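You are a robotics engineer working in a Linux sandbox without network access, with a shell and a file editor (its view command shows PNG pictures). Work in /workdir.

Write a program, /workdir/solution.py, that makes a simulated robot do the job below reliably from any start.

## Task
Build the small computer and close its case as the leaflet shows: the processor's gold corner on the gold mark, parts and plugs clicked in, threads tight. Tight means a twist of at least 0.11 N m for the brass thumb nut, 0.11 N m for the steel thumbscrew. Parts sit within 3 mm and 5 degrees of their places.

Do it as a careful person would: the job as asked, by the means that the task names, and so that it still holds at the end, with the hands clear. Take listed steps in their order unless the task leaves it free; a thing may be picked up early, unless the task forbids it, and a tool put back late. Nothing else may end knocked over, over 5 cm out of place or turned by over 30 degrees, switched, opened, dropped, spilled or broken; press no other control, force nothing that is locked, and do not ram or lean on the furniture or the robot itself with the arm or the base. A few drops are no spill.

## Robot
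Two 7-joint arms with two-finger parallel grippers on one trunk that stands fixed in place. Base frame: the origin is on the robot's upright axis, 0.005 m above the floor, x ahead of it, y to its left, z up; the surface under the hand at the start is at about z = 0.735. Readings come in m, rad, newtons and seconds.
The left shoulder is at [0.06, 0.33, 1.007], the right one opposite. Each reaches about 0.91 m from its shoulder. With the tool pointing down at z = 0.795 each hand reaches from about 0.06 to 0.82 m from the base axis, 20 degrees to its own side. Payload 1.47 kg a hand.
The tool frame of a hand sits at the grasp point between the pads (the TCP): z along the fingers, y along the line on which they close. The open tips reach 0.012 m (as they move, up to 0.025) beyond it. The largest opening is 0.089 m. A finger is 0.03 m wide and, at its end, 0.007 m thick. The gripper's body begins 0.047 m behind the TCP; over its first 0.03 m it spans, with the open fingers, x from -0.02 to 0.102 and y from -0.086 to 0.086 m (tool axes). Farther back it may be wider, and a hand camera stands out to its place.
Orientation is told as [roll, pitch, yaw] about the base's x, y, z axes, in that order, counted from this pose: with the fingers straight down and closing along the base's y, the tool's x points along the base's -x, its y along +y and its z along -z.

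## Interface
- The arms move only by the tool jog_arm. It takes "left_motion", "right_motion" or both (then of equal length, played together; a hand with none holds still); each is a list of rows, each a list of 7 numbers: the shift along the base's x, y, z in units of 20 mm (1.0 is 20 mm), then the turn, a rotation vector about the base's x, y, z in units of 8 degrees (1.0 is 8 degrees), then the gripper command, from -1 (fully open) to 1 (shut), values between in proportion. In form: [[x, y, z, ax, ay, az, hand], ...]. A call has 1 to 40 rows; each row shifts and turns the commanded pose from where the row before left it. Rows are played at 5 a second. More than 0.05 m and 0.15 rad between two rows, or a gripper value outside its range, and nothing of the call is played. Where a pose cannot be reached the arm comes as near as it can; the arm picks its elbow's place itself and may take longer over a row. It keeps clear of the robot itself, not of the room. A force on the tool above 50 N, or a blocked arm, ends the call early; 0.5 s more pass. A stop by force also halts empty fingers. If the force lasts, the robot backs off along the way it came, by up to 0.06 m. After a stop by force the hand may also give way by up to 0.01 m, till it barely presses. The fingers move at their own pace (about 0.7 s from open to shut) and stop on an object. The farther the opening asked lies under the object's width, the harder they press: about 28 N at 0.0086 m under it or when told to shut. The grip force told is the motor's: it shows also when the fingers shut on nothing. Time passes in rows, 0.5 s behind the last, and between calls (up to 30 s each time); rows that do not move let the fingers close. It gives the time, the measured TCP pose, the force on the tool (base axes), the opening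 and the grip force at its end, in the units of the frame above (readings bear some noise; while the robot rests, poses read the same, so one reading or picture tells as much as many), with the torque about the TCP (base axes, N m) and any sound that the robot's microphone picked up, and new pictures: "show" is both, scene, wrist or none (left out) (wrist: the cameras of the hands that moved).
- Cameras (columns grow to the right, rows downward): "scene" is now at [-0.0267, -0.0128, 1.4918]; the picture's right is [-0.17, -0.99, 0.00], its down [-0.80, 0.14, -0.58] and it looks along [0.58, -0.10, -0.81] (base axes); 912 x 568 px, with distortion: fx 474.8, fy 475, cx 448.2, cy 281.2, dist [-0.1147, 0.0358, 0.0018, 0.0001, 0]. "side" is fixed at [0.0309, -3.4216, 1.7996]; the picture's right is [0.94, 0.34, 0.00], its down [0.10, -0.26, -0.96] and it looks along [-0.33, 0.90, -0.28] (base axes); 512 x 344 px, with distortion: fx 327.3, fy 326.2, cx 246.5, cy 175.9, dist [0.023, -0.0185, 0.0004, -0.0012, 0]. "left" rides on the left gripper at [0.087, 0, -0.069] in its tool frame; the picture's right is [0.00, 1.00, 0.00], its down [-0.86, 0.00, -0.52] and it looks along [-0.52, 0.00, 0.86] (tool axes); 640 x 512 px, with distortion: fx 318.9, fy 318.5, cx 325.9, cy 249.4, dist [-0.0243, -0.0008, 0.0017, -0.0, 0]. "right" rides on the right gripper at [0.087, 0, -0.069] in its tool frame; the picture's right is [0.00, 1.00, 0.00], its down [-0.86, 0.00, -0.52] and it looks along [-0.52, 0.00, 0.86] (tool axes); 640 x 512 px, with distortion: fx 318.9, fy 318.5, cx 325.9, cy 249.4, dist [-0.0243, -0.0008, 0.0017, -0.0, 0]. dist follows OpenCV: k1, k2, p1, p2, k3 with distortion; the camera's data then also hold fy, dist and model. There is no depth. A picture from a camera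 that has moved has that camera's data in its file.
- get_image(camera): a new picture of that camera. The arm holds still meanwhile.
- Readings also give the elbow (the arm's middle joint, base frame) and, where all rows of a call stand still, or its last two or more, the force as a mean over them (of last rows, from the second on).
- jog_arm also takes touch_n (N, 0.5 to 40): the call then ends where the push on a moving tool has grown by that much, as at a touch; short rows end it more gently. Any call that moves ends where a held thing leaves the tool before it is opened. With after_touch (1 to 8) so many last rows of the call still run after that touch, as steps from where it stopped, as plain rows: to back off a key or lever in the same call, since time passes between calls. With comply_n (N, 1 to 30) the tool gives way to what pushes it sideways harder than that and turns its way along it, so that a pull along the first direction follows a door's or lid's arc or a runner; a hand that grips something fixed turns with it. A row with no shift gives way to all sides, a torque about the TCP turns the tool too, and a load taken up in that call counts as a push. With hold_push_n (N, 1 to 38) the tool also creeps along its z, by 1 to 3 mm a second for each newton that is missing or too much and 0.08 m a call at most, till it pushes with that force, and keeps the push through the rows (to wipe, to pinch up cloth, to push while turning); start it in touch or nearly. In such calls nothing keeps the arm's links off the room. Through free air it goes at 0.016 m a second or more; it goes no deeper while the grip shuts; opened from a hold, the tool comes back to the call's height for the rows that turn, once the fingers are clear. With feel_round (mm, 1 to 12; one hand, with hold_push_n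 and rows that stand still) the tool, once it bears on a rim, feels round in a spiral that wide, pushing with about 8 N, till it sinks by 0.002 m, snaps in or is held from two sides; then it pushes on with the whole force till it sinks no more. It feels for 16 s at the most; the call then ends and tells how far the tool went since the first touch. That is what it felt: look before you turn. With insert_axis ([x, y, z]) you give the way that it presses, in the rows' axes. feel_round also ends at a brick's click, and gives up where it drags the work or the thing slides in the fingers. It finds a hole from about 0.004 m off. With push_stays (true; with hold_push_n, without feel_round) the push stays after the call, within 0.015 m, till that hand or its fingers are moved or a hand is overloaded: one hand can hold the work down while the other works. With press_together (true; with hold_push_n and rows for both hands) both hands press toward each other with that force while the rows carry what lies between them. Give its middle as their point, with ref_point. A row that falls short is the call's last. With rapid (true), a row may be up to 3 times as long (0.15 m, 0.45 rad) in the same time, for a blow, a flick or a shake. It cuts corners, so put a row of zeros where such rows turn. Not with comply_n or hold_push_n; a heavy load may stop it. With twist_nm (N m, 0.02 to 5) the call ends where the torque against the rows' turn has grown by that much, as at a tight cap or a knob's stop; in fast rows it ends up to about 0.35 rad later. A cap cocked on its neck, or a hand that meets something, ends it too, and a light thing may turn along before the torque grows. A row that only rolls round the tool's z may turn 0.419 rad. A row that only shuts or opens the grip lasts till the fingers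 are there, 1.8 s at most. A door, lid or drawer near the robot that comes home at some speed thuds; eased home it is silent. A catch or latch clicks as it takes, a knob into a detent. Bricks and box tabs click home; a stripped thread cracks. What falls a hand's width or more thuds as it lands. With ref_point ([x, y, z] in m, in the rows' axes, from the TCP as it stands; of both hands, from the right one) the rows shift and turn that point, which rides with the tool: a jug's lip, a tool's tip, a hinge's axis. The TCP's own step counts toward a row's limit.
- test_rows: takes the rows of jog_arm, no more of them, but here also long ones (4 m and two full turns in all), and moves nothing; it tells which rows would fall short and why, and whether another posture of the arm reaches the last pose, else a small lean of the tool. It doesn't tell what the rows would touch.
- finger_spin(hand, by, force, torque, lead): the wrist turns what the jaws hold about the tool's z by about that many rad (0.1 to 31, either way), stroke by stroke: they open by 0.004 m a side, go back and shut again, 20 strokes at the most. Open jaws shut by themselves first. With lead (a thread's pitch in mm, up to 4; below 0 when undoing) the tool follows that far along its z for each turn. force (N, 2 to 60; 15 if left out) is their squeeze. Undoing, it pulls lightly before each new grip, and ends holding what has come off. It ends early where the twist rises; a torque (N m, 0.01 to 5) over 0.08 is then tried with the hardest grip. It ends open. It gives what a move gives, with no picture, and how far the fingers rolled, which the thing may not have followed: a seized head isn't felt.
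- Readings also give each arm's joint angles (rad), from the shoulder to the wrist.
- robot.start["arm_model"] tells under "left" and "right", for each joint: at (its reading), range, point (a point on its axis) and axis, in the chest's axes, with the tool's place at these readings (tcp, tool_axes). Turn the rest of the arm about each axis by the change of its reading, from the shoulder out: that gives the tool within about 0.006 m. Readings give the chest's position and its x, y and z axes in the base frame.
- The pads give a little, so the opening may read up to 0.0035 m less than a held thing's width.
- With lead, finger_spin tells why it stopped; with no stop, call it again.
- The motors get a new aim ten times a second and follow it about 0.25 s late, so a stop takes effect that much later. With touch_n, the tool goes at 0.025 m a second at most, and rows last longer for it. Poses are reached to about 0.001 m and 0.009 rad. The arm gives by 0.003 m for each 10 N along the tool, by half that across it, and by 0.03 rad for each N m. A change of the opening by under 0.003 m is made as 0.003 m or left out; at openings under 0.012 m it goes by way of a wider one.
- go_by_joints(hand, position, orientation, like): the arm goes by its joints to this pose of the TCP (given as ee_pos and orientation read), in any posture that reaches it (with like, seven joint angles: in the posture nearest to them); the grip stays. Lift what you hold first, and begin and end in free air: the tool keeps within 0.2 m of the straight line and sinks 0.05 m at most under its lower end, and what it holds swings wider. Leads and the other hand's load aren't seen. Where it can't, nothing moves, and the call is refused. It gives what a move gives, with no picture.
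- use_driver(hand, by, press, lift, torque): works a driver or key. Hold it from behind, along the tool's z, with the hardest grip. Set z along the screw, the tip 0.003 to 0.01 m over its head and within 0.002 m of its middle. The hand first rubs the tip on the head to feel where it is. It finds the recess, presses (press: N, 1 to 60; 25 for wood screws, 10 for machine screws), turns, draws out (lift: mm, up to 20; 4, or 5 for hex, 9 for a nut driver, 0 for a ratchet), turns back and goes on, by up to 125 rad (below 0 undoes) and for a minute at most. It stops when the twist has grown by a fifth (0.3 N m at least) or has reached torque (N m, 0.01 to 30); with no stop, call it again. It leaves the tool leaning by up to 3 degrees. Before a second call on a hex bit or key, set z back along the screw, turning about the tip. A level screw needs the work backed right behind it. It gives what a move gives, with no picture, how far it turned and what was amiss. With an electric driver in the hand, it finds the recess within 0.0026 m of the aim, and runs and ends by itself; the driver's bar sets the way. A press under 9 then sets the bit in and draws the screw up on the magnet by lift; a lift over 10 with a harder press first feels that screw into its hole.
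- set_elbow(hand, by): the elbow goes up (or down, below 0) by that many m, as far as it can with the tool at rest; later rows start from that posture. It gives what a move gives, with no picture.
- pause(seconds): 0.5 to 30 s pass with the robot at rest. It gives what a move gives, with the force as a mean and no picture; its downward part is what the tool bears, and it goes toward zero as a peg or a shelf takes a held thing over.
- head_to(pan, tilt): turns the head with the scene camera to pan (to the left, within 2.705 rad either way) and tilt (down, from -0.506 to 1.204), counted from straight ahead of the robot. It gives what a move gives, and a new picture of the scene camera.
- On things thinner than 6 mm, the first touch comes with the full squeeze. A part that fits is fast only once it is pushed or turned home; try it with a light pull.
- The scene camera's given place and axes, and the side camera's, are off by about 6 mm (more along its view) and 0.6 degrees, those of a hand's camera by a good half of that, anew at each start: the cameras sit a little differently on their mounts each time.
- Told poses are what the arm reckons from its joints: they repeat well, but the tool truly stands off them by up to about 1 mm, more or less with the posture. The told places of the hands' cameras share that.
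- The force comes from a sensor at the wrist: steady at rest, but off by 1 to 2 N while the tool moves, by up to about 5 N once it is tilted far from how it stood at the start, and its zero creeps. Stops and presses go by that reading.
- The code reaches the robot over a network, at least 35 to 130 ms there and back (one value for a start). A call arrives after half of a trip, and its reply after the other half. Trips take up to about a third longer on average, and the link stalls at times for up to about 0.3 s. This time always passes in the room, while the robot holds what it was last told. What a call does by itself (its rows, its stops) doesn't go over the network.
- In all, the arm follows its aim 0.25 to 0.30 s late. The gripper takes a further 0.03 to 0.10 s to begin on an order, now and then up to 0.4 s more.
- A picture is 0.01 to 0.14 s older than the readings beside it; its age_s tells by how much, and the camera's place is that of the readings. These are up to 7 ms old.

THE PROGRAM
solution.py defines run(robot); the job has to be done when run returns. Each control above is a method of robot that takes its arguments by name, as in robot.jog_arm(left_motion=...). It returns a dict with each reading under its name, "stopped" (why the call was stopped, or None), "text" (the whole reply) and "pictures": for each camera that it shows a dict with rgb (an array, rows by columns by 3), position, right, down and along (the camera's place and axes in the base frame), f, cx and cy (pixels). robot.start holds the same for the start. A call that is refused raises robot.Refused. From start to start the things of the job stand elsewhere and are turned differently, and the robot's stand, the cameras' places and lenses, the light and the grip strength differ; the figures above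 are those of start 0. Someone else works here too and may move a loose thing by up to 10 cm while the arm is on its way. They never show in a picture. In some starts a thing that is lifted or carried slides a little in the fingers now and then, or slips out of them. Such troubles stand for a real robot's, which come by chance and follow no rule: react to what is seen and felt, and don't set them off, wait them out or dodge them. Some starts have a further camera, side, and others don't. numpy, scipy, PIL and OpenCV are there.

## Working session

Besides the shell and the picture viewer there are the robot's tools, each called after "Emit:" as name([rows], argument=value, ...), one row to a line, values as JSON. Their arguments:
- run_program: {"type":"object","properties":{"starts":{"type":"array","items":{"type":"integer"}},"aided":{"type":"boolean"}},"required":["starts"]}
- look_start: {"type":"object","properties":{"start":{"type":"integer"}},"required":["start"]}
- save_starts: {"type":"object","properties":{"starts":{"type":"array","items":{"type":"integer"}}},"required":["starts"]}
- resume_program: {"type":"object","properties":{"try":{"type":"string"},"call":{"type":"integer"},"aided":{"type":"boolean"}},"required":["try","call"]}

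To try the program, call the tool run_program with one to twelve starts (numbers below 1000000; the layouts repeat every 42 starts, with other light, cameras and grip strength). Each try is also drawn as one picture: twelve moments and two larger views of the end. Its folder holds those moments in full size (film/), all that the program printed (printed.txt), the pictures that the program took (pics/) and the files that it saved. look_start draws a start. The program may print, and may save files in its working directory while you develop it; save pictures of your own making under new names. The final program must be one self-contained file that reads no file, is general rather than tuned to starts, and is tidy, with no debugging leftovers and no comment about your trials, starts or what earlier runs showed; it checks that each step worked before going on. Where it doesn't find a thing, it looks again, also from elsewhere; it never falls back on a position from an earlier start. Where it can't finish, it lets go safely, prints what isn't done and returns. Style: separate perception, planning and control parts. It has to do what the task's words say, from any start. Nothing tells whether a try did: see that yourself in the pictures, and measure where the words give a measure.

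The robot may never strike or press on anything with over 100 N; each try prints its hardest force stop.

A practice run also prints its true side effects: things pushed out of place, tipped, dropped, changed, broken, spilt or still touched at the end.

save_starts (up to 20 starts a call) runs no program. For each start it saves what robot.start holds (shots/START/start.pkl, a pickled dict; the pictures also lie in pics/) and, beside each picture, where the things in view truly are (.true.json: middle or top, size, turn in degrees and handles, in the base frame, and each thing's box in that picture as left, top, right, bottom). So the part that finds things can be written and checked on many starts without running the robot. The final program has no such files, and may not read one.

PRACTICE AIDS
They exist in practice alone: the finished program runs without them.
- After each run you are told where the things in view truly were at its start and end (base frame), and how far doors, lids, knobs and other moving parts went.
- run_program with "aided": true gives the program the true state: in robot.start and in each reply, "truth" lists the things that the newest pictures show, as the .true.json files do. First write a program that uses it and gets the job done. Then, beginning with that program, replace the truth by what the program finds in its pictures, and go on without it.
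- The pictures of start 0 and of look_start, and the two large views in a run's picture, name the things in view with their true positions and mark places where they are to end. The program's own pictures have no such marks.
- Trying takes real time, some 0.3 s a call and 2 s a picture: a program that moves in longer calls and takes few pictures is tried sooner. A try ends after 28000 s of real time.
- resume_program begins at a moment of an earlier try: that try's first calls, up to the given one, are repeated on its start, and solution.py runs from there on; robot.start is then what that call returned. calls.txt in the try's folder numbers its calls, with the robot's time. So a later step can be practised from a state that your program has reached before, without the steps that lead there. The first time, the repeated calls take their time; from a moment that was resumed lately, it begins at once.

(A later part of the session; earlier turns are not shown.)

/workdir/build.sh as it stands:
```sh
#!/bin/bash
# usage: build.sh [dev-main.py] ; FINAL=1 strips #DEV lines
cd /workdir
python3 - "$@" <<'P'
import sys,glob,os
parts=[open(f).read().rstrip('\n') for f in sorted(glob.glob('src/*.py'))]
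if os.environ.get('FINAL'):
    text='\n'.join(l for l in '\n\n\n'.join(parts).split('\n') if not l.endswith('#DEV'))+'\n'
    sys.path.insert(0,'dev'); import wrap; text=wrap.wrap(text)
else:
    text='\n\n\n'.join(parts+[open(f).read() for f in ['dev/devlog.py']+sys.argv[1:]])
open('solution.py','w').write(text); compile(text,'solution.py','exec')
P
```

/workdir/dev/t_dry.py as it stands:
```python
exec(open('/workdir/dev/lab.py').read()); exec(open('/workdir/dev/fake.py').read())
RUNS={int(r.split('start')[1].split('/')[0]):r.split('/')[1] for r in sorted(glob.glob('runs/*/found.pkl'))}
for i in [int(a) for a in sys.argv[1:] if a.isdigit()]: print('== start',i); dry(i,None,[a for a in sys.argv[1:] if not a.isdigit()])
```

```bash
cd /workdir && ls && tar czf backups/src_1235.tgz src dev/*.py build.sh && wc -l src/*.py && cat dev/x_lead.py
```

```text
backups
build.sh
dev
known
old
pics
runs
shots
solution.py
solution_backup_1647.py
src
start0
   125 src/a_geometry.py
   163 src/b_solids.py
    34 src/c0_gripper.py
   116 src/c1_shapes.py
   222 src/c2_parts.py
   216 src/d_vision.py
   184 src/e_detect.py
    91 src/ee_trace.py
   343 src/f_scene.py
    91 src/k_kinematics.py
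   152 src/m_paths.py
   386 src/n_grasps.py
   189 src/r_hand.py
   678 src/s_skills.py
    28 src/t_job.py
  3018 total
def run(robot):
    src='/workdir/runs/036_start147/'
    st=pickle.load(open(src+'known_start.pkl','rb'))
    for k,v in st.items(): robot.start.setdefault(k,v)
    B=Builder(robot); M,F=pickle.load(open(src+'known.pkl','rb'))
    for t,T in zip(B.scene.things,F): t.T=T
    h,r=B.hands; p=next(p for p in B.scene.parts if p.shape is POWER_PLUG)
    h.part,h.grip,h.at_lead=p,p.grips[0],True
    B.release(h,0.0168); print(open('log.txt').read())
```

Emit:
resume_program(try="036_start147", call=939)

```text
start 147: the program ran to its end; ended at 1677 s after 3 calls; force stops 0; side effects: none; picture: runs/039_start147/film.png
truly, at the start (base frame, m): black case hood middle [0.712, -0.374, 0.822], turned -65.0 degrees; square processor middle [0.39, 0.08, 0.764], turned -78.0 degrees; low fan cooler middle [0.447, 0.289, 0.766], turned -177.0 degrees; blue memory module middle [0.546, 0.463, 0.768], turned -68.0 degrees; blue memory module middle [0.561, 0.428, 0.768], turned -68.0 degrees; green network card middle [0.581, 0.384, 0.789], turned -68.0 degrees; red sound card middle [0.598, 0.341, 0.789], turned -68.0 degrees; solid-state disk middle [0.425, 0.452, 0.801], turned -89.0 degrees; solid-state disk middle [0.385, 0.451, 0.801], turned -89.0 degrees; solid-state disk middle [0.345, 0.451, 0.801], turned -89.0 degrees; clock cell middle [0.402, 0.024, 0.76], turned -78.0 degrees; brass thumb nut middle [0.403, -0.142, 0.753], turned 4.0 degrees; brass thumb nut middle [0.439, 0.011, 0.754], turned 39.0 degrees; orange heat sink middle [0.702, 0.21, 0.756], turned 142.0 degrees; white case fan middle [0.359, 0.182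, 0.758], turned 49.0 degrees; black power plug middle [0.675, -0.127, 0.797], turned 102.0 degrees
truly, at the end (base frame, m): black case hood middle [0.689, -0.459, 0.822], turned 12.0 degrees; low fan cooler middle [0.574, 0.054, 0.793], turned -78.0 degrees; blue memory module middle [0.59, -0.02, 0.779], turned -78.0 degrees; blue memory module middle [0.585, 0.003, 0.779], turned -78.0 degrees; green network card middle [0.618, 0.155, 0.8], turned -78.0 degrees; red sound card middle [0.626, 0.116, 0.8], turned -78.0 degrees; solid-state disk middle [0.425, 0.452, 0.801], turned -89.0 degrees; solid-state disk middle [0.385, 0.451, 0.801], turned -89.0 degrees; solid-state disk middle [0.345, 0.451, 0.801], turned -89.0 degrees; clock cell middle [0.488, 0.059, 0.772], turned 102.0 degrees; brass thumb nut middle [0.531, 0.044, 0.801], turned -127.0 degrees; brass thumb nut middle [0.617, 0.063, 0.801], turned 126.0 degrees; orange heat sink middle [0.502, 0.116, 0.773], turned 102.0 degrees; white case fan middle [0.68, 0.05, 0.826], turned -77.0 degrees; black power plug middle [0.62, -0.042, 0.778], turned 103.0 degrees; red data plug middle [0.54, -0.06, 0.778], turned 102.0 degrees
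      #1 t=1671.0 L jog {'touch_n': 9} p [616.7 -43.7 801.8] err [ 0.3  1.1 -0.3] F [-0.2 -0.4 -0.1] w 16.8  
      #2 t=1672.6 L jog {'touch_n': 7} p [597.6 -48.  805.1] err [ 0.7  1.1 -0. ] F [-0.7 -0.7  0.2] w 16.8  
      #3 t=1677.0 L jog {'touch_n': 4} p [597.1 -48.4 895. ] err [ 0.2  0.7 -0.1] F [-0.3 -0.8  0. ] w 17.2
```

```bash
cd /workdir && cat dev/dry.sh && OMP_NUM_THREADS=1 timeout 560 dev/dry.sh 130 155 2>&1 | tail -30
```

```text
#!/bin/bash
cd /workdir; export OMP_NUM_THREADS=1 OPENBLAS_NUM_THREADS=1
python3 dev/t_dry.py "$@" 2>&1 | tee /tmp/dry_$1.out | grep -vE "^      #|over seat|down\?|clicked|pressed|started|centre by|RESULT|watch $|FELT|top at|cpu" | sed 's/\[[^]]*\]//g' | tr -d '\n' | sed 's/PART/\n/g; s/== /\n==/g; s/  */ /g' | grep -E "==|pick|FAILED|GAVEUP" | cut -c1-${W:-400}
```

```bash
cd /workdir && tail -30 /tmp/dry_130.out | cut -c1-250; cat dev/t_dry.py | head -40
```

```text
      #1456 t=778.4 L jog  p [548.6 194.2 829.9] err [0. 0. 0.] F [0. 0. 0.] w 26.0  
      #1457 t=781.9 L jog  p [548.6 194.2 829.9] err [0. 0. 0.] F [0. 0. 0.] w 26.0  
      #1458 t=782.6 L jog  p [548.6 194.2 829.9] err [0. 0. 0.] F [0. 0. 0.] w 18.0  
      #1459 t=785.9 L jog {'twist_nm': 0.16} p [548.6 194.2 829.9] err [0. 0. 0.] F [0. 0. 0.] w 18.0 twist 
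  stroke 45 True turned 1.60 F [0. 0. 0.] M [0. 0. 0.] [0. 0. 0.]
      #1460 t=786.6 L jog  p [548.6 194.2 829.9] err [0. 0. 0.] F [0. 0. 0.] w 26.0  
      #1461 t=789.9 L jog  p [548.6 194.2 829.9] err [0. 0. 0.] F [0. 0. 0.] w 26.0  
      #1462 t=790.6 L jog  p [548.6 194.2 829.9] err [0. 0. 0.] F [0. 0. 0.] w 18.0  
      #1463 t=793.9 L jog {'twist_nm': 0.16} p [548.6 194.2 829.9] err [0. 0. 0.] F [0. 0. 0.] w 18.0 twist 
  stroke 46 True turned 1.60 F [0. 0. 0.] M [0. 0. 0.] [0. 0. 0.]
      #1464 t=794.6 L jog  p [548.6 194.2 829.9] err [0. 0. 0.] F [0. 0. 0.] w 26.0  
      #1465 t=798.1 L jog  p [548.6 194.2 829.9] err [0. 0. 0.] F [0. 0. 0.] w 26.0  
      #1466 t=798.8 L jog  p [548.6 194.2 829.9] err [0. 0. 0.] F [0. 0. 0.] w 18.0  
      #1467 t=802.1 L jog {'twist_nm': 0.16} p [548.6 194.2 829.9] err [0. 0. 0.] F [0. 0. 0.] w 18.0 twist 
  stroke 47 True turned 1.60 F [0. 0. 0.] M [0. 0. 0.] [0. 0. 0.]
      #1468 t=802.8 L jog  p [548.6 194.2 829.9] err [0. 0. 0.] F [0. 0. 0.] w 26.0  
      #1469 t=806.1 L jog  p [548.6 194.2 829.9] err [0. 0. 0.] F [0. 0. 0.] w 26.0  
      #1470 t=806.8 L jog  p [548.6 194.2 829.9] err [0. 0. 0.] F [0. 0. 0.] w 18.0  
      #1471 t=810.1 L jog {'twist_nm': 0.16} p [548.6 194.2 829.9] err [0. 0. 0.] F [0. 0. 0.] w 18.0 twist 
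  stroke 48 True turned 1.60 F [0. 0. 0.] M [0. 0. 0.] [0. 0. 0.]
      #1472 t=810.8 L jog  p [548.6 194.2 829.9] err [0. 0. 0.] F [0. 0. 0.] w 26.0  
      #1473 t=814.3 L jog  p [548.6 194.2 829.9] err [0. 0. 0.] F [0. 0. 0.] w 26.0  
      #1474 t=815.0 L jog  p [548.6 194.2 829.9] err [0. 0. 0.] F [0. 0. 0.] w 18.0  
      #1475 t=818.3 L jog {'twist_nm': 0.16} p [548.6 194.2 829.9] err [0. 0. 0.] F [0. 0. 0.] w 18.0 twist 
  stroke 49 True turned 1.60 F [0. 0. 0.] M [0. 0. 0.] [0. 0. 0.]
      #1476 t=819.0 L jog  p [548.6 194.2 829.9] err [0. 0. 0.] F [0. 0. 0.] w 26.0  
      #1477 t=822.3 L jog  p [548.6 194.2 829.9] err [0. 0. 0.] F [0. 0. 0.] w 26.0  
      #1478 t=823.0 L jog  p [548.6 194.2 829.9] err [0. 0. 0.] F [0. 0. 0.] w 18.0  
      #1479 t=826.3 L jog {'twist_nm': 0.16} p [548.6 194.2 829.9] err [0. 0. 0.] F [0. 0. 0.] w 18.0 twist 
  stroke 50 True turned 1.60
exec(open('/workdir/dev/lab.py').read()); exec(open('/workdir/dev/fake.py').read())
RUNS={int(r.split('start')[1].split('/')[0]):r.split('/')[1] for r in sorted(glob.glob('runs/*/found.pkl'))}
for i in [int(a) for a in sys.argv[1:] if a.isdigit()]: print('== start',i); dry(i,None,[a for a in sys.argv[1:] if not a.isdigit()])
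```

```bash
cd /workdir && cat /tmp/dry_130.out | grep -vE "^      #|over seat|down\?|clicked|pressed|started|centre by|RESULT|watch $|FELT|top at|cpu|stroke" | sed 's/\[[^]]*\]//g' | tr -d '\n' | sed 's/PART/\n/g; s/== /\n==/g; s/  */ /g' | cut -c1-220 | head -60; cat src/m_paths.py
```

```text
==start 130views 18
 processor pick right 0 cost 0.04 width 38.0 open 55.9 anchor 0.16 205 0.14 1618 0.14 1618 0.14 1618 swept , 0.08)]search case (0.28 s0.30 c0.65 p0.00 n5190 ) anchor 0.43 521 0.35 1710 0.35 1710 0.35 1710 seat cost 0.03 
 cooler pick left 0 cost 0.05 width 58.0 open 75.9 anchor 0.20 1332 0.20 1332 0.20 1332 0.20 1332 swept , 0.1)]search case (0.26 s0.28 c0.66 p0.00 n4968 ) seat cost 0.03 open 75.9 
 rear thumb nutFAILED Failed: the fingers have no room to take the rear thumb nutFAILED Failed: the fingers have no room to take the rear thumb nut pick left 10 cost 13.59 width 8.0 open 11.0 anchor 0.20 1258 0.20 1258 0
 front thumb nutFAILED Failed: the fingers have no room to take the front thumb nutFAILED Failed: the fingers have no room to take the front thumb nutFAILED Failed: the fingers have no room to take the front thumb nutFAI
 clock cell pick right 1 cost 0.05 width 3.2 open 21.1 anchor 0.36 1526 0.36 1526 0.36 1526 0.36 1526 swept , 0.07)]search case (0.18 s0.22 c0.52 p0.00 n6328 ) seat cost 0.03 open 21.1 
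 heat sink pick left 1 cost 0.15 width 32.0 open 49.9 anchor 0.20 1260 0.20 1260 0.20 1260 0.20 1260 swept , 0.08)]search case (0.18 s0.24 c0.45 p0.00 n5152 ) seat cost 0.03 open 49.9 
 left memory module pick left 1 cost 1.48 width 6.8 open 24.7 anchor 0.20 1221 0.20 1221 0.20 1221 0.20 1221 swept , 0.08)]search case (0.19 s0.24 c0.49 p0.00 n5316 ) seat cost 1.44 open 13.0 
 right memory module pick left 1 cost 1.46 width 6.8 open 24.7 anchor 0.21 1190 0.21 1190 0.21 1190 0.21 1190 swept , 0.08)]search case (0.19 s0.26 c0.46 p0.00 n5444 ) seat cost 1.44 open 13.0 
 sound card pick left 1 cost 0.12 width 1.6 open 19.5 anchor 0.21 1163 0.21 1163 0.21 1163 0.21 1163 swept , 0.08)]search case (0.21 s0.27 c0.46 p0.00 n5592 ) seat cost 0.11 open 19.5 
 network card pick left 1 cost 0.12 width 1.6 open 19.5 anchor 0.21 1153 0.21 1153 0.21 1153 0.21 1153 swept , 0.08)]search case (0.20 s0.27 c0.46 p0.00 n5696 ) seat cost 0.10 open 19.5 
 case fan pick left 22 cost 7.24 width 60.0 open 77.9 anchor 0.21 1142 0.21 1142 0.21 1142 0.21 1142 swept , 0.07)]search case (0.21 s0.26 c0.52 p0.00 n5640 ) hand over 4 cost 4.10 + 0.76 seat cost 0.66 open 68.8 
 data plug pick right 3 cost 0.72 width 17.4 open 35.3 pick right 6 cost 6.73 width 15.7 open 19.9 anchor 0.34 1371 0.34 1371 0.34 1371 0.34 1371 swept , 0.07)]search case (0.23 s0.26 c0.56 p0.00 n7536 ) hand over 1 cost
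 power plug pick right 6 cost 7.51 width 29.3 open 42.0 anchor 0.33 1359 0.33 1359 0.33 1359 0.33 1359 swept , 0.07)]search case (0.23 s0.27 c0.56 p0.00 n7484 ) hand over 0 cost 5.00 + 1.43 seat cost 1.40 open 16.8 
 rear disk pick left 1 cost 0.17 width 7.0 open 24.9 anchor 0.21 1101 0.21 1101 0.21 1101 0.21 1101 swept , 0.07)]search case (0.18 s0.25 c0.43 p0.00 n5968 ) seat cost 0.07 open 24.9 
 middle disk pick left 0 cost 0.26 width 7.0 open 24.9 anchor 0.21 1066 0.21 1066 0.21 1066 0.21 1066 swept , 0.07)]search case (0.18 s0.25 c0.41 p0.00 n6032 ) seat cost 0.23 open 19.7 
 front disk pick left 1 cost 0.26 width 7.0 open 24.9 anchor 0.21 1030 0.21 1030 0.21 1030 0.21 1030 swept , 0.07)]search case (0.18 s0.24 c0.43 p0.00 n6124 ) seat cost 0.23 open 19.7 
 hoodFAILED Failed: the fingers have no room to take the right thumbscrewFAILED Failed: the fingers have no room to take the right thumbscrew pick right 1 cost 1.20 width 17.4 open 35.3 seat cost 0.17 open 35.3 
 left thumbscrew pick left 16 cost 5.23 width 3.5 open 21.4 anchor 0.13 1723 0.13 1723 0.13 1723 0.13 1723 swept , 0.17)]search case (0.06 s0.07 c0.64 p0.00 n6504 ) hand over 0 cost 3.82 + 0.82 seat cost 1.07 open 35.9 w
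 right thumbscrewFAILED Failed: the fingers have no room to take the right thumbscrewFAILED Failed: the fingers have no room to take the right thumbscrewFAILED Failed: the fingers have no room to take the right thumbscre
==start 155views 18
 processor pick right 0 cost 0.71 width 38.0 open 55.9 anchor 0.13 1008 0.13 1008 0.13 1008 swept , 0.06)]search case (0.07 s0.12 c0.31 p0.00 n3135 ) seat cost 0.02 open 55.9 
 cooler pick left 1 cost 0.09 width 58.0 open 75.9 anchor 0.11 1507 0.11 1507 0.11 1507 0.11 1507 swept , 0.08)]search case (0.08 s0.13 c0.29 p0.00 n5820 ) seat cost 0.04 open 75.9 
 rear thumb nut pick left 4 cost 4.94 width 8.0 open 25.9 anchor 0.11 1429 0.11 1429 0.11 1429 0.11 1429 swept , 0.07)]search case (0.06 s0.11 c0.28 p0.00 n5536 ) hand over 3 cost 4.86 + 0.66 seat cost 1.01 open 35.9 FAI
HAND_BALLS = np.array([(0, side * y, z, r) for side in (-1, 1)
                       for y, z, r in ((0.015, 0.005, 0.025), (0.04, -0.005, 0.025), (0.06, -0.055, 0.03))]
                      + [(0, 0, -0.09, 0.055), (0.094, 0, -0.082, 0.025)])
SHOULDER_BALLS = (0, 0.11), (0.14, 0.06)  # depth under the shoulder and radius
FOLLOW_LIMIT = 1.0  # rad that a joint may turn while the tool goes straight from one pose to the next
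BACKHAND_COST = 1.3  # of working with the wrist bent backward: the way there and back is a wide, high swing
LOADED_SWAY = 0.07  # rad that a loaded tool may stray from the shortest turn before the robot picks its own way


class Reach:
    """Postures and joint paths of one arm that keep off the obstacles and off the other arm's balls."""

    def __init__(self, kinematics, obstacles, other_balls=None, load=None, refusals=()):
        self.kinematics, self.obstacles, self.other_balls = kinematics, obstacles, other_balls
        self.refusals = np.reshape(refusals, (-1, 7))
        self.loaded = load is not None
        self.most_sway = LOADED_SWAY if self.loaded else np.pi
        self.hand_balls = HAND_BALLS
        if self.loaded:
            self.hand_balls = np.vstack([HAND_BALLS, np.c_[load.corners(), np.full(8, 0.005)]])

    def balls(self, joints):
        """Places (postures by balls) and radii of the balls of the arm, then of the hand and its load."""
        tools, places = self.kinematics.forward(joints)
        return (np.concatenate([places, apply(tools, self.hand_balls[:, :3])], 1),
                np.r_[self.kinematics.ball_radii, self.hand_balls[:, 3]])

    def room(self, joints, with_hand=True):
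        """The clearance of each ball in each posture; without the hand, that counts against the robot itself only."""
        places, radii = self.balls(joints)
        arm, room = len(self.kinematics.ball_radii), np.ones(places.shape[:2])
        count = len(radii) if with_hand else arm
        room[:, 2:count] = self.obstacles.distance(places[:, 2:count])  # the shoulder's two balls stay where they are
        for depth, radius in SHOULDER_BALLS:
            apart = np.linalg.norm(places[:, arm:] - self.kinematics.shoulder + depth * Z, axis=2) - radius
            room[:, arm:] = np.minimum(room[:, arm:], apart)
        if self.other_balls is not None:
            others, other_radii = self.other_balls
            apart = cdist(places.reshape(-1, 3), others.reshape(-1, 3)) - np.tile(other_radii, len(others))
            room = np.minimum(room, apart.min(1).reshape(room.shape))
        return room - radii

    def hand_room(self, T):
        """The clearance of the hand and its load at a tool pose, or at each of an array of them."""
        return (self.obstacles.distance(apply(T, self.hand_balls[:, :3])) - self.hand_balls[:, 3]).min(-1)

    def above(self, T):
        """The tool pose, raised until the hand and its load are clear of the obstacles. Beside a wall it is also drawn inward."""
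        inward = unit((0.4, 0, T[2, 3] + MM) - T[:3, 3])
        for drawn in (0, 0.015, 0.03, 0.045):
            poses = np.array([shift(*drawn * inward + height * Z) @ T for height in np.arange(0, 0.25, 0.01)])
            room = self.hand_room(poses)
            if room.max() > 0.02:
                break
        return poses[np.argmax(room > min(0.02, room.max() - 0.003))]

    def strain(self, joints):
        """How awkward each posture is."""
        swivel = self.kinematics.swivel(self.kinematics.forward(joints)[1])
        return (0.5 * swivel ** 2 + 0.06 * joints[:, 2] ** 2 + 0.04 * joints[:, 4] ** 2
                + 32 * np.maximum(0, 0.25 - self.kinematics.margin(joints)) ** 2
                + 3 * np.maximum(0, 0.8 - joints[:, 3]) + 2 * np.maximum(0, 0.35 - np.abs(joints[:, 5])))

    def posture(self, poses, near=None, pull=0.05, backhand=BACKHAND_COST):
        """The best posture at the first pose from which the tool can go straight through the others, and its cost."""
        costs, later = 0, None
        for T in reversed(poses):
            joints = self.kinematics.postures(T)
            if not len(joints):
                return None, np.inf
            own = self.strain(joints)
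            keep = np.argsort(own)[:70]
            joints, room = joints[keep], self.room(joints[keep], with_hand=False).min(1)
            own = np.where(room > 0.005, own[keep] / len(poses) + 1500 * np.maximum(0, 0.045 - room) ** 2, np.inf)
            if later is not None:
                change = np.abs(joints[:, None] - later).max(2)
                own += (costs + np.where(change < FOLLOW_LIMIT, change ** 2, np.inf)).min(1)
            costs, later = own, joints
        costs = costs + backhand * (later[:, 5] < 0)
        if near is not None:
            costs += pull * np.abs(later - near).max(1) + (0.3 + 2 * self.loaded) * (later[:, 5] * near[5] < 0)
        return later[costs.argmin()], costs.min()

    def passable(self, start, end):
        """Whether the straight way between two postures is free, and keeps off those that the robot has refused."""
        way = np.linspace(start, end, 4 + int(np.abs(end - start).max() / 0.08))
        room, apart = self.room(way), cdist(way, self.refusals)
        return np.all(room > np.minimum(0.025, room[[0, -1]].min(0) - 0.004)) and np.all(apart >= np.minimum(0.5, apart[0]))

    def legs(self, start, end):
        """The straight way between two postures, cut into legs that are as direct as the robot demands."""
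        tools, middle = self.kinematics.forward(np.linspace(start, end, 15))[0], (start + end) / 2
        tips = tools[:, :3, 3]
        if (tips[:, 2].min() > tips[[0, -1], 2].min() - 0.04
                and gap(tools[7], halfway(tools[0], tools[-1]))[1] <= self.most_sway
                and np.linalg.norm(tips - np.linspace(tips[0], tips[-1], 15), axis=1).max() < 0.17):
            return [end]
        return self.legs(start, middle) + self.legs(middle, end)

    def stopovers(self, start, end):
        """Postures near the way between two others, with the tool raised or drawn in."""
        for arm_share, roll_share in ((0, 0), (1, 1), (0.5, 0.5), (0, 1), (1, 0), (0.5, 0), (0.5, 1)):
            joints = start + (end - start) * np.r_[[arm_share] * 6, roll_share]
            T = self.kinematics.forward(joints)[0][0]
            inward = unit((0.4, self.kinematics.shoulder[1] * 0.7, T[2, 3]) - T[:3, 3])
            for offset in (*np.outer((0, 0.04, 0.08, 0.16), Z), -0.1 * T[:3, 2], 0.04 * Z + 0.14 * inward, 0.22 * Z + 0.12 * inward):
                options = self.kinematics.postures(shift(*offset) @ T)
                if len(options):
                    options = options[np.argsort(np.sum((options - joints) ** 2, 1))[:30]]
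                    yield options[np.minimum(self.room(options).min(1), 0.04).argmax()]

    def scattered(self, start, end):
        """Easy, free postures scattered round the way between two others, most densely at its ends."""
        chance = np.random.default_rng(0)
        shares, spreads = chance.uniform(-0.5, 1.5, (2000, 1)).clip(0, 1), chance.uniform(0.1, 0.45, (2000, 1))
        joints = start + (end - start) * shares + spreads * chance.normal(size=(2000, 7))
        easy = self.strain(joints) < 0.4 + self.strain(np.array([start, end])).max()
        return joints[easy & (self.kinematics.margin(joints) > 0.08) & (self.room(joints).min(1) > 0.045)][:150]

    def route_among(self, nodes):
        """The quickest free way from the first of some postures to the second, or None. A load is kept low."""
        heights = self.kinematics.forward(nodes)[0][:, 2, 3]
        times = 0.9 + cdist(nodes, nodes) + 300 * self.loaded * np.maximum(heights - heights[:2].max(), 0) ** 2
        for _ in range(8 * len(nodes)):
            length, before = dijkstra(times, indices=0, return_predecessors=True)
            if not np.isfinite(length[1]):
                break
            path = [1]
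            while path[0]:
                path.insert(0, before[path[0]])
            blocked = next((leg for leg in zip(path, path[1:]) if not self.passable(*nodes[list(leg)])), None)
            if blocked is None:
                return [joints for leg in zip(path, path[1:]) for joints in self.legs(*nodes[list(leg)])]
            times[blocked] = np.inf
        return None

    def route(self, start, end, trail, roundabout=True):
        """Postures to pass through on the way from one to another, if any. The trail by which the arm came may lead out again."""
        if self.passable(start, end):
            return self.legs(start, end)
        nodes = np.array([start, end, *(joints for joints in trail if self.room(joints).min() > 0.005),
                          *(joints for joints in self.stopovers(start, end) if self.room(joints).min() > 0.015)])
        route = self.route_among(nodes)
        if roundabout and not route:
            route = self.route_among(np.vstack([nodes, self.scattered(start, end)]))
        return route


def tool_to_see(target, direction, distance, toward):
    """The tool pose that puts the camera at a distance from the target, on the `toward` side of the fingers."""
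    sight = facing(-direction, toward, target + direction * distance)
    return sight @ turn(Z * np.pi / 2) @ turn(X * -8 * DEG) @ inverse(CAMERA_ON_TOOL)
```

```bash
cd /workdir && ls -d runs/*start130 runs/*start155; grep -nE "PART|FAILED|pick " runs/033_start130/log.txt | head -20 | cut -c1-200; grep -nE "PART|FAILED|pick " /tmp/dry_130.out | head -30 | cut -c1-200; cat dev/fake.py
```

```text
runs/033_start130
runs/034_start130
runs/036_start155
runs/038_start155
93:PART processor cpu 70
94:  pick right 0 cost 0.04 width 38.0 open 55.9 [ 362.6  106.9  787.3  180.     0.  -163.8]
138:PART cooler cpu 74
139:  pick left 1 cost 0.05 width 58.0 open 75.9 [ 442.8  552.9  791.5  180.     0.  -123.6]
178:PART rear thumb nut cpu 78
179:  pick left 10 cost 9.66 width 9.4 open 27.3 [ 395.1 -152.2  785.8  172.7    0.     9.4]
376:PART front thumb nut cpu 92
377:  pick left 5 cost 3.50 width 8.0 open 25.9 [ 469.2 -182.8  774.1 -180.    -7.3 -165.7]
555:PART clock cell cpu 104
556:  pick right 1 cost 0.05 width 3.2 open 21.1 [ 378.9   52.5  786.1 -180.     0.   -73.8]
602:PART heat sink cpu 106
603:  pick left 1 cost 0.16 width 32.0 open 49.9 [404.5 240.  778.8 180.    0.   68.4]
654:PART left memory module cpu 110
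655:  pick left 1 cost 1.49 width 6.8 open 24.7 [ 609.3  367.5  794.6 -180.    -0.    16.5]
725:PART right memory module cpu 113
726:  pick left 1 cost 1.47 width 6.8 open 24.7 [ 601.5  404.   794.6 -180.    -0.    15.4]
799:PART sound card cpu 116
800:  pick left 1 cost 0.15 width 1.6 open 19.5 [ 631.9  282.1  823.2 -180.    -0.    15.6]
869:PART network card cpu 118
870:  pick left 1 cost 0.13 width 1.6 open 19.5 [ 619.7  326.4  823.2 -180.    -0.    15.5]
36:PART processor
37:  pick right 0 cost 0.04 width 38.0 open 55.9 [ 362.6  106.9  787.3  180.     0.  -163.8]
71:PART cooler
72:  pick left 0 cost 0.05 width 58.0 open 75.9 [ 442.8  552.9  791.5 -180.     0.  -123.6]
110:PART rear thumb nut
117:FAILED Failed: the fingers have no room to take the rear thumb nut
126:FAILED Failed: the fingers have no room to take the rear thumb nut
131:  pick left 10 cost 13.59 width 8.0 open 11.0 [ 392.3 -127.   775.9 -155.6   12.8  -71.6]
489:PART front thumb nut
496:FAILED Failed: the fingers have no room to take the front thumb nut
503:FAILED Failed: the fingers have no room to take the front thumb nut
510:FAILED Failed: the fingers have no room to take the front thumb nut
517:FAILED Failed: the fingers have no room to take the front thumb nut
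520:PART clock cell
521:  pick right 1 cost 0.05 width 3.2 open 21.1 [ 378.5   52.2  786.1 -180.     0.   -73.8]
553:PART heat sink
554:  pick left 1 cost 0.15 width 32.0 open 49.9 [404.5 240.  778.8 180.    0.   68.4]
590:PART left memory module
591:  pick left 1 cost 1.48 width 6.8 open 24.7 [ 609.3  367.5  794.6 -180.    -0.    16.5]
629:PART right memory module
630:  pick left 1 cost 1.46 width 6.8 open 24.7 [ 598.5  403.9  794.6 -180.    -0.    16.5]
668:PART sound card
669:  pick left 1 cost 0.12 width 1.6 open 19.5 [ 631.5  285.4  823.2 -180.    -0.    16.5]
706:PART network card
707:  pick left 1 cost 0.12 width 1.6 open 19.5 [ 618.5  329.5  823.2 -180.    -0.    16.5]
744:PART case fan
745:  pick left 22 cost 7.24 width 60.0 open 77.9 [733.5 107.5 783.9 180.   14.   99. ]
797:PART data plug
798:  pick right 3 cost 0.72 width 17.4 open 35.3 [ 648.  -421.2  899.4 -180.    21.8   80.9]
815:  pick right 6 cost 6.73 width 15.7 open 19.9 [ 516.5 -221.5  818.3  180.     0.    76.3]
class Fake:
    """kinematic stand-in"""
    class Refused(Exception): pass
    def __init__(s,i):
        s.start=pickle.load(open(f'/workdir/shots/{i}/start.pkl' if i<12 else f'/workdir/known/{i}_start.pkl','rb')); s.d=dict(s.start,stopped=None); s.d.pop('arm_model'); s.d['pictures']=pickle.load(open('/workdir/shots/0/start.pkl','rb'))['pictures']; s.H={k:Hand(s,k,s.d) for k in('left','right')}
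    def go_by_joints(s,hand,position,orientation,like): s.d.update({hand+'_ee_pos':position,hand+'_orientation':orientation,hand+'_joint angles':like}); s.d['time']+=2.5; s.d['stopped']=None; return dict(s.d)
    def jog_arm(s,**k):
        far={}
        for side,h in s.H.items():
            T=h.T
            for r in k.get(side+'_motion',[]):
                T=pose((turn(np.array(r[3:6])*8*DEG)@T)[:3,:3],T[:3,3]+np.array(r[:3])*.02); s.d[side+'_width']=max((1-r[6])*WIDEST/2,s.w.get(side,0)); s.d['time']+=.2
            if side+'_motion' in k:
                Q=h.kinematics.postures(T)
                while not len(Q): T=stepped(T,0.2*step_between(T,h.T)); Q=h.kinematics.postures(T); far['out of reach']=1
                q=Q[np.abs(Q-h.joints).max(1).argmin()]
                s.go_by_joints(side,T[:3,3],Rotation.from_matrix((T@TOOL_DOWN)[:3,:3]).as_euler('xyz'),q); s.d['time']-=2
        s.last=str(k.keys()); return dict(s.d,stopped='twist' if 'twist_nm' in k else None,**far)
    last=''; w={}
    def finger_spin(s,**k): return dict(s.d,stopped='torque asked')
    def get_image(s,camera): return s.d
def dry(i,run,only=()):
    global save_view,ATTEMPTS
    save_view=lambda *a:None; ATTEMPTS=4
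    R=Fake(i); B=Builder(R); S=B.scene; F=pickle.load(open(f'/workdir/known/{i}.pkl','rb'))[1]
    def fc(v): S.case.T=F[0]; S.bench.T=F[1]; S.leaflet.T=F[0]@shift(.18,.33); return True
    def ff(v):
        log('views',len(v))
        for t,T in zip(S.things,F): t.T=T
        return True
    S.find_case=fc; S.calibrate=lambda *v:True; S.orient=lambda *a:None; S.find_fixtures=ff; B.track_down=lambda p:False; S.find=lambda p,v,t=None:setattr(p,'astray',False) or 1; S.follow=lambda *a,**k:True; S.anchor=lambda v:[np.eye(4)]*len(v)
    g=B.grasp
    def grasp(st,p,*a): R.w[st.hand.side]=st.grip.width; return g(st,p,*a)
    B.grasp=grasp; S.settle=lambda *a:None; sd=B.screw_down; B.screw_down=lambda *a:sd(*a) or True; ph=B.press_home; B.press_home=lambda p:ph(p) or B.planner.pressing(p) is not None
    def pr(h,*a): h.clicked=True; return 0
    B.press=pr; B.start_thread=lambda h:None; ld=B.lay_down
    def lay(h):
        p=h.part; ld(h); m=apply(p.T,p.middle); r=min((flat_pose(0,0,S.level,a*DEG)@r for r in p.rests for a in range(0,360,5)),key=lambda T:min(gap(T@w,p.T)[1] for w in p.twins)); p.T=shift(*(m-apply(r,p.middle))[:2])@r
    B.lay_down=lay
    B.survey()
    for p in S.parts:
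        t=time.time(); log('PART',p.name)
        try:
            if not only or any(o in p.name for o in only): persist(B.install,p)
        except Exception as e: log('GAVEUP',p.name,e if isinstance(e,Failed) else traceback.format_exc())
        for h in B.hands: h.part=None
        p.T=S.case.T@p.seat; p.seated=True; p.home=('case',p.seat); log('  cpu %.1f'%(time.time()-t))
    log('calls',NCALL[0],'time',R.d['time']); return B
def state(i,upto=None):
    """builder with the scene of start i, parts before `upto` seated, hands parked"""
    global save_view
    save_view=lambda *a:None
    R=Fake(i); B=Builder(R); S=B.scene
    for t,T in zip(S.things,pickle.load(open(f'/workdir/known/{i}.pkl','rb'))[1]): t.T=T
    for h in B.hands: h.swing(B.planner.parked[h])
    for p in S.parts:
        if upto is None or upto in p.name: return B,S,B.planner,p
        p.T=S.case.T@p.seat; p.seated=True; p.home=('case',p.seat)
```

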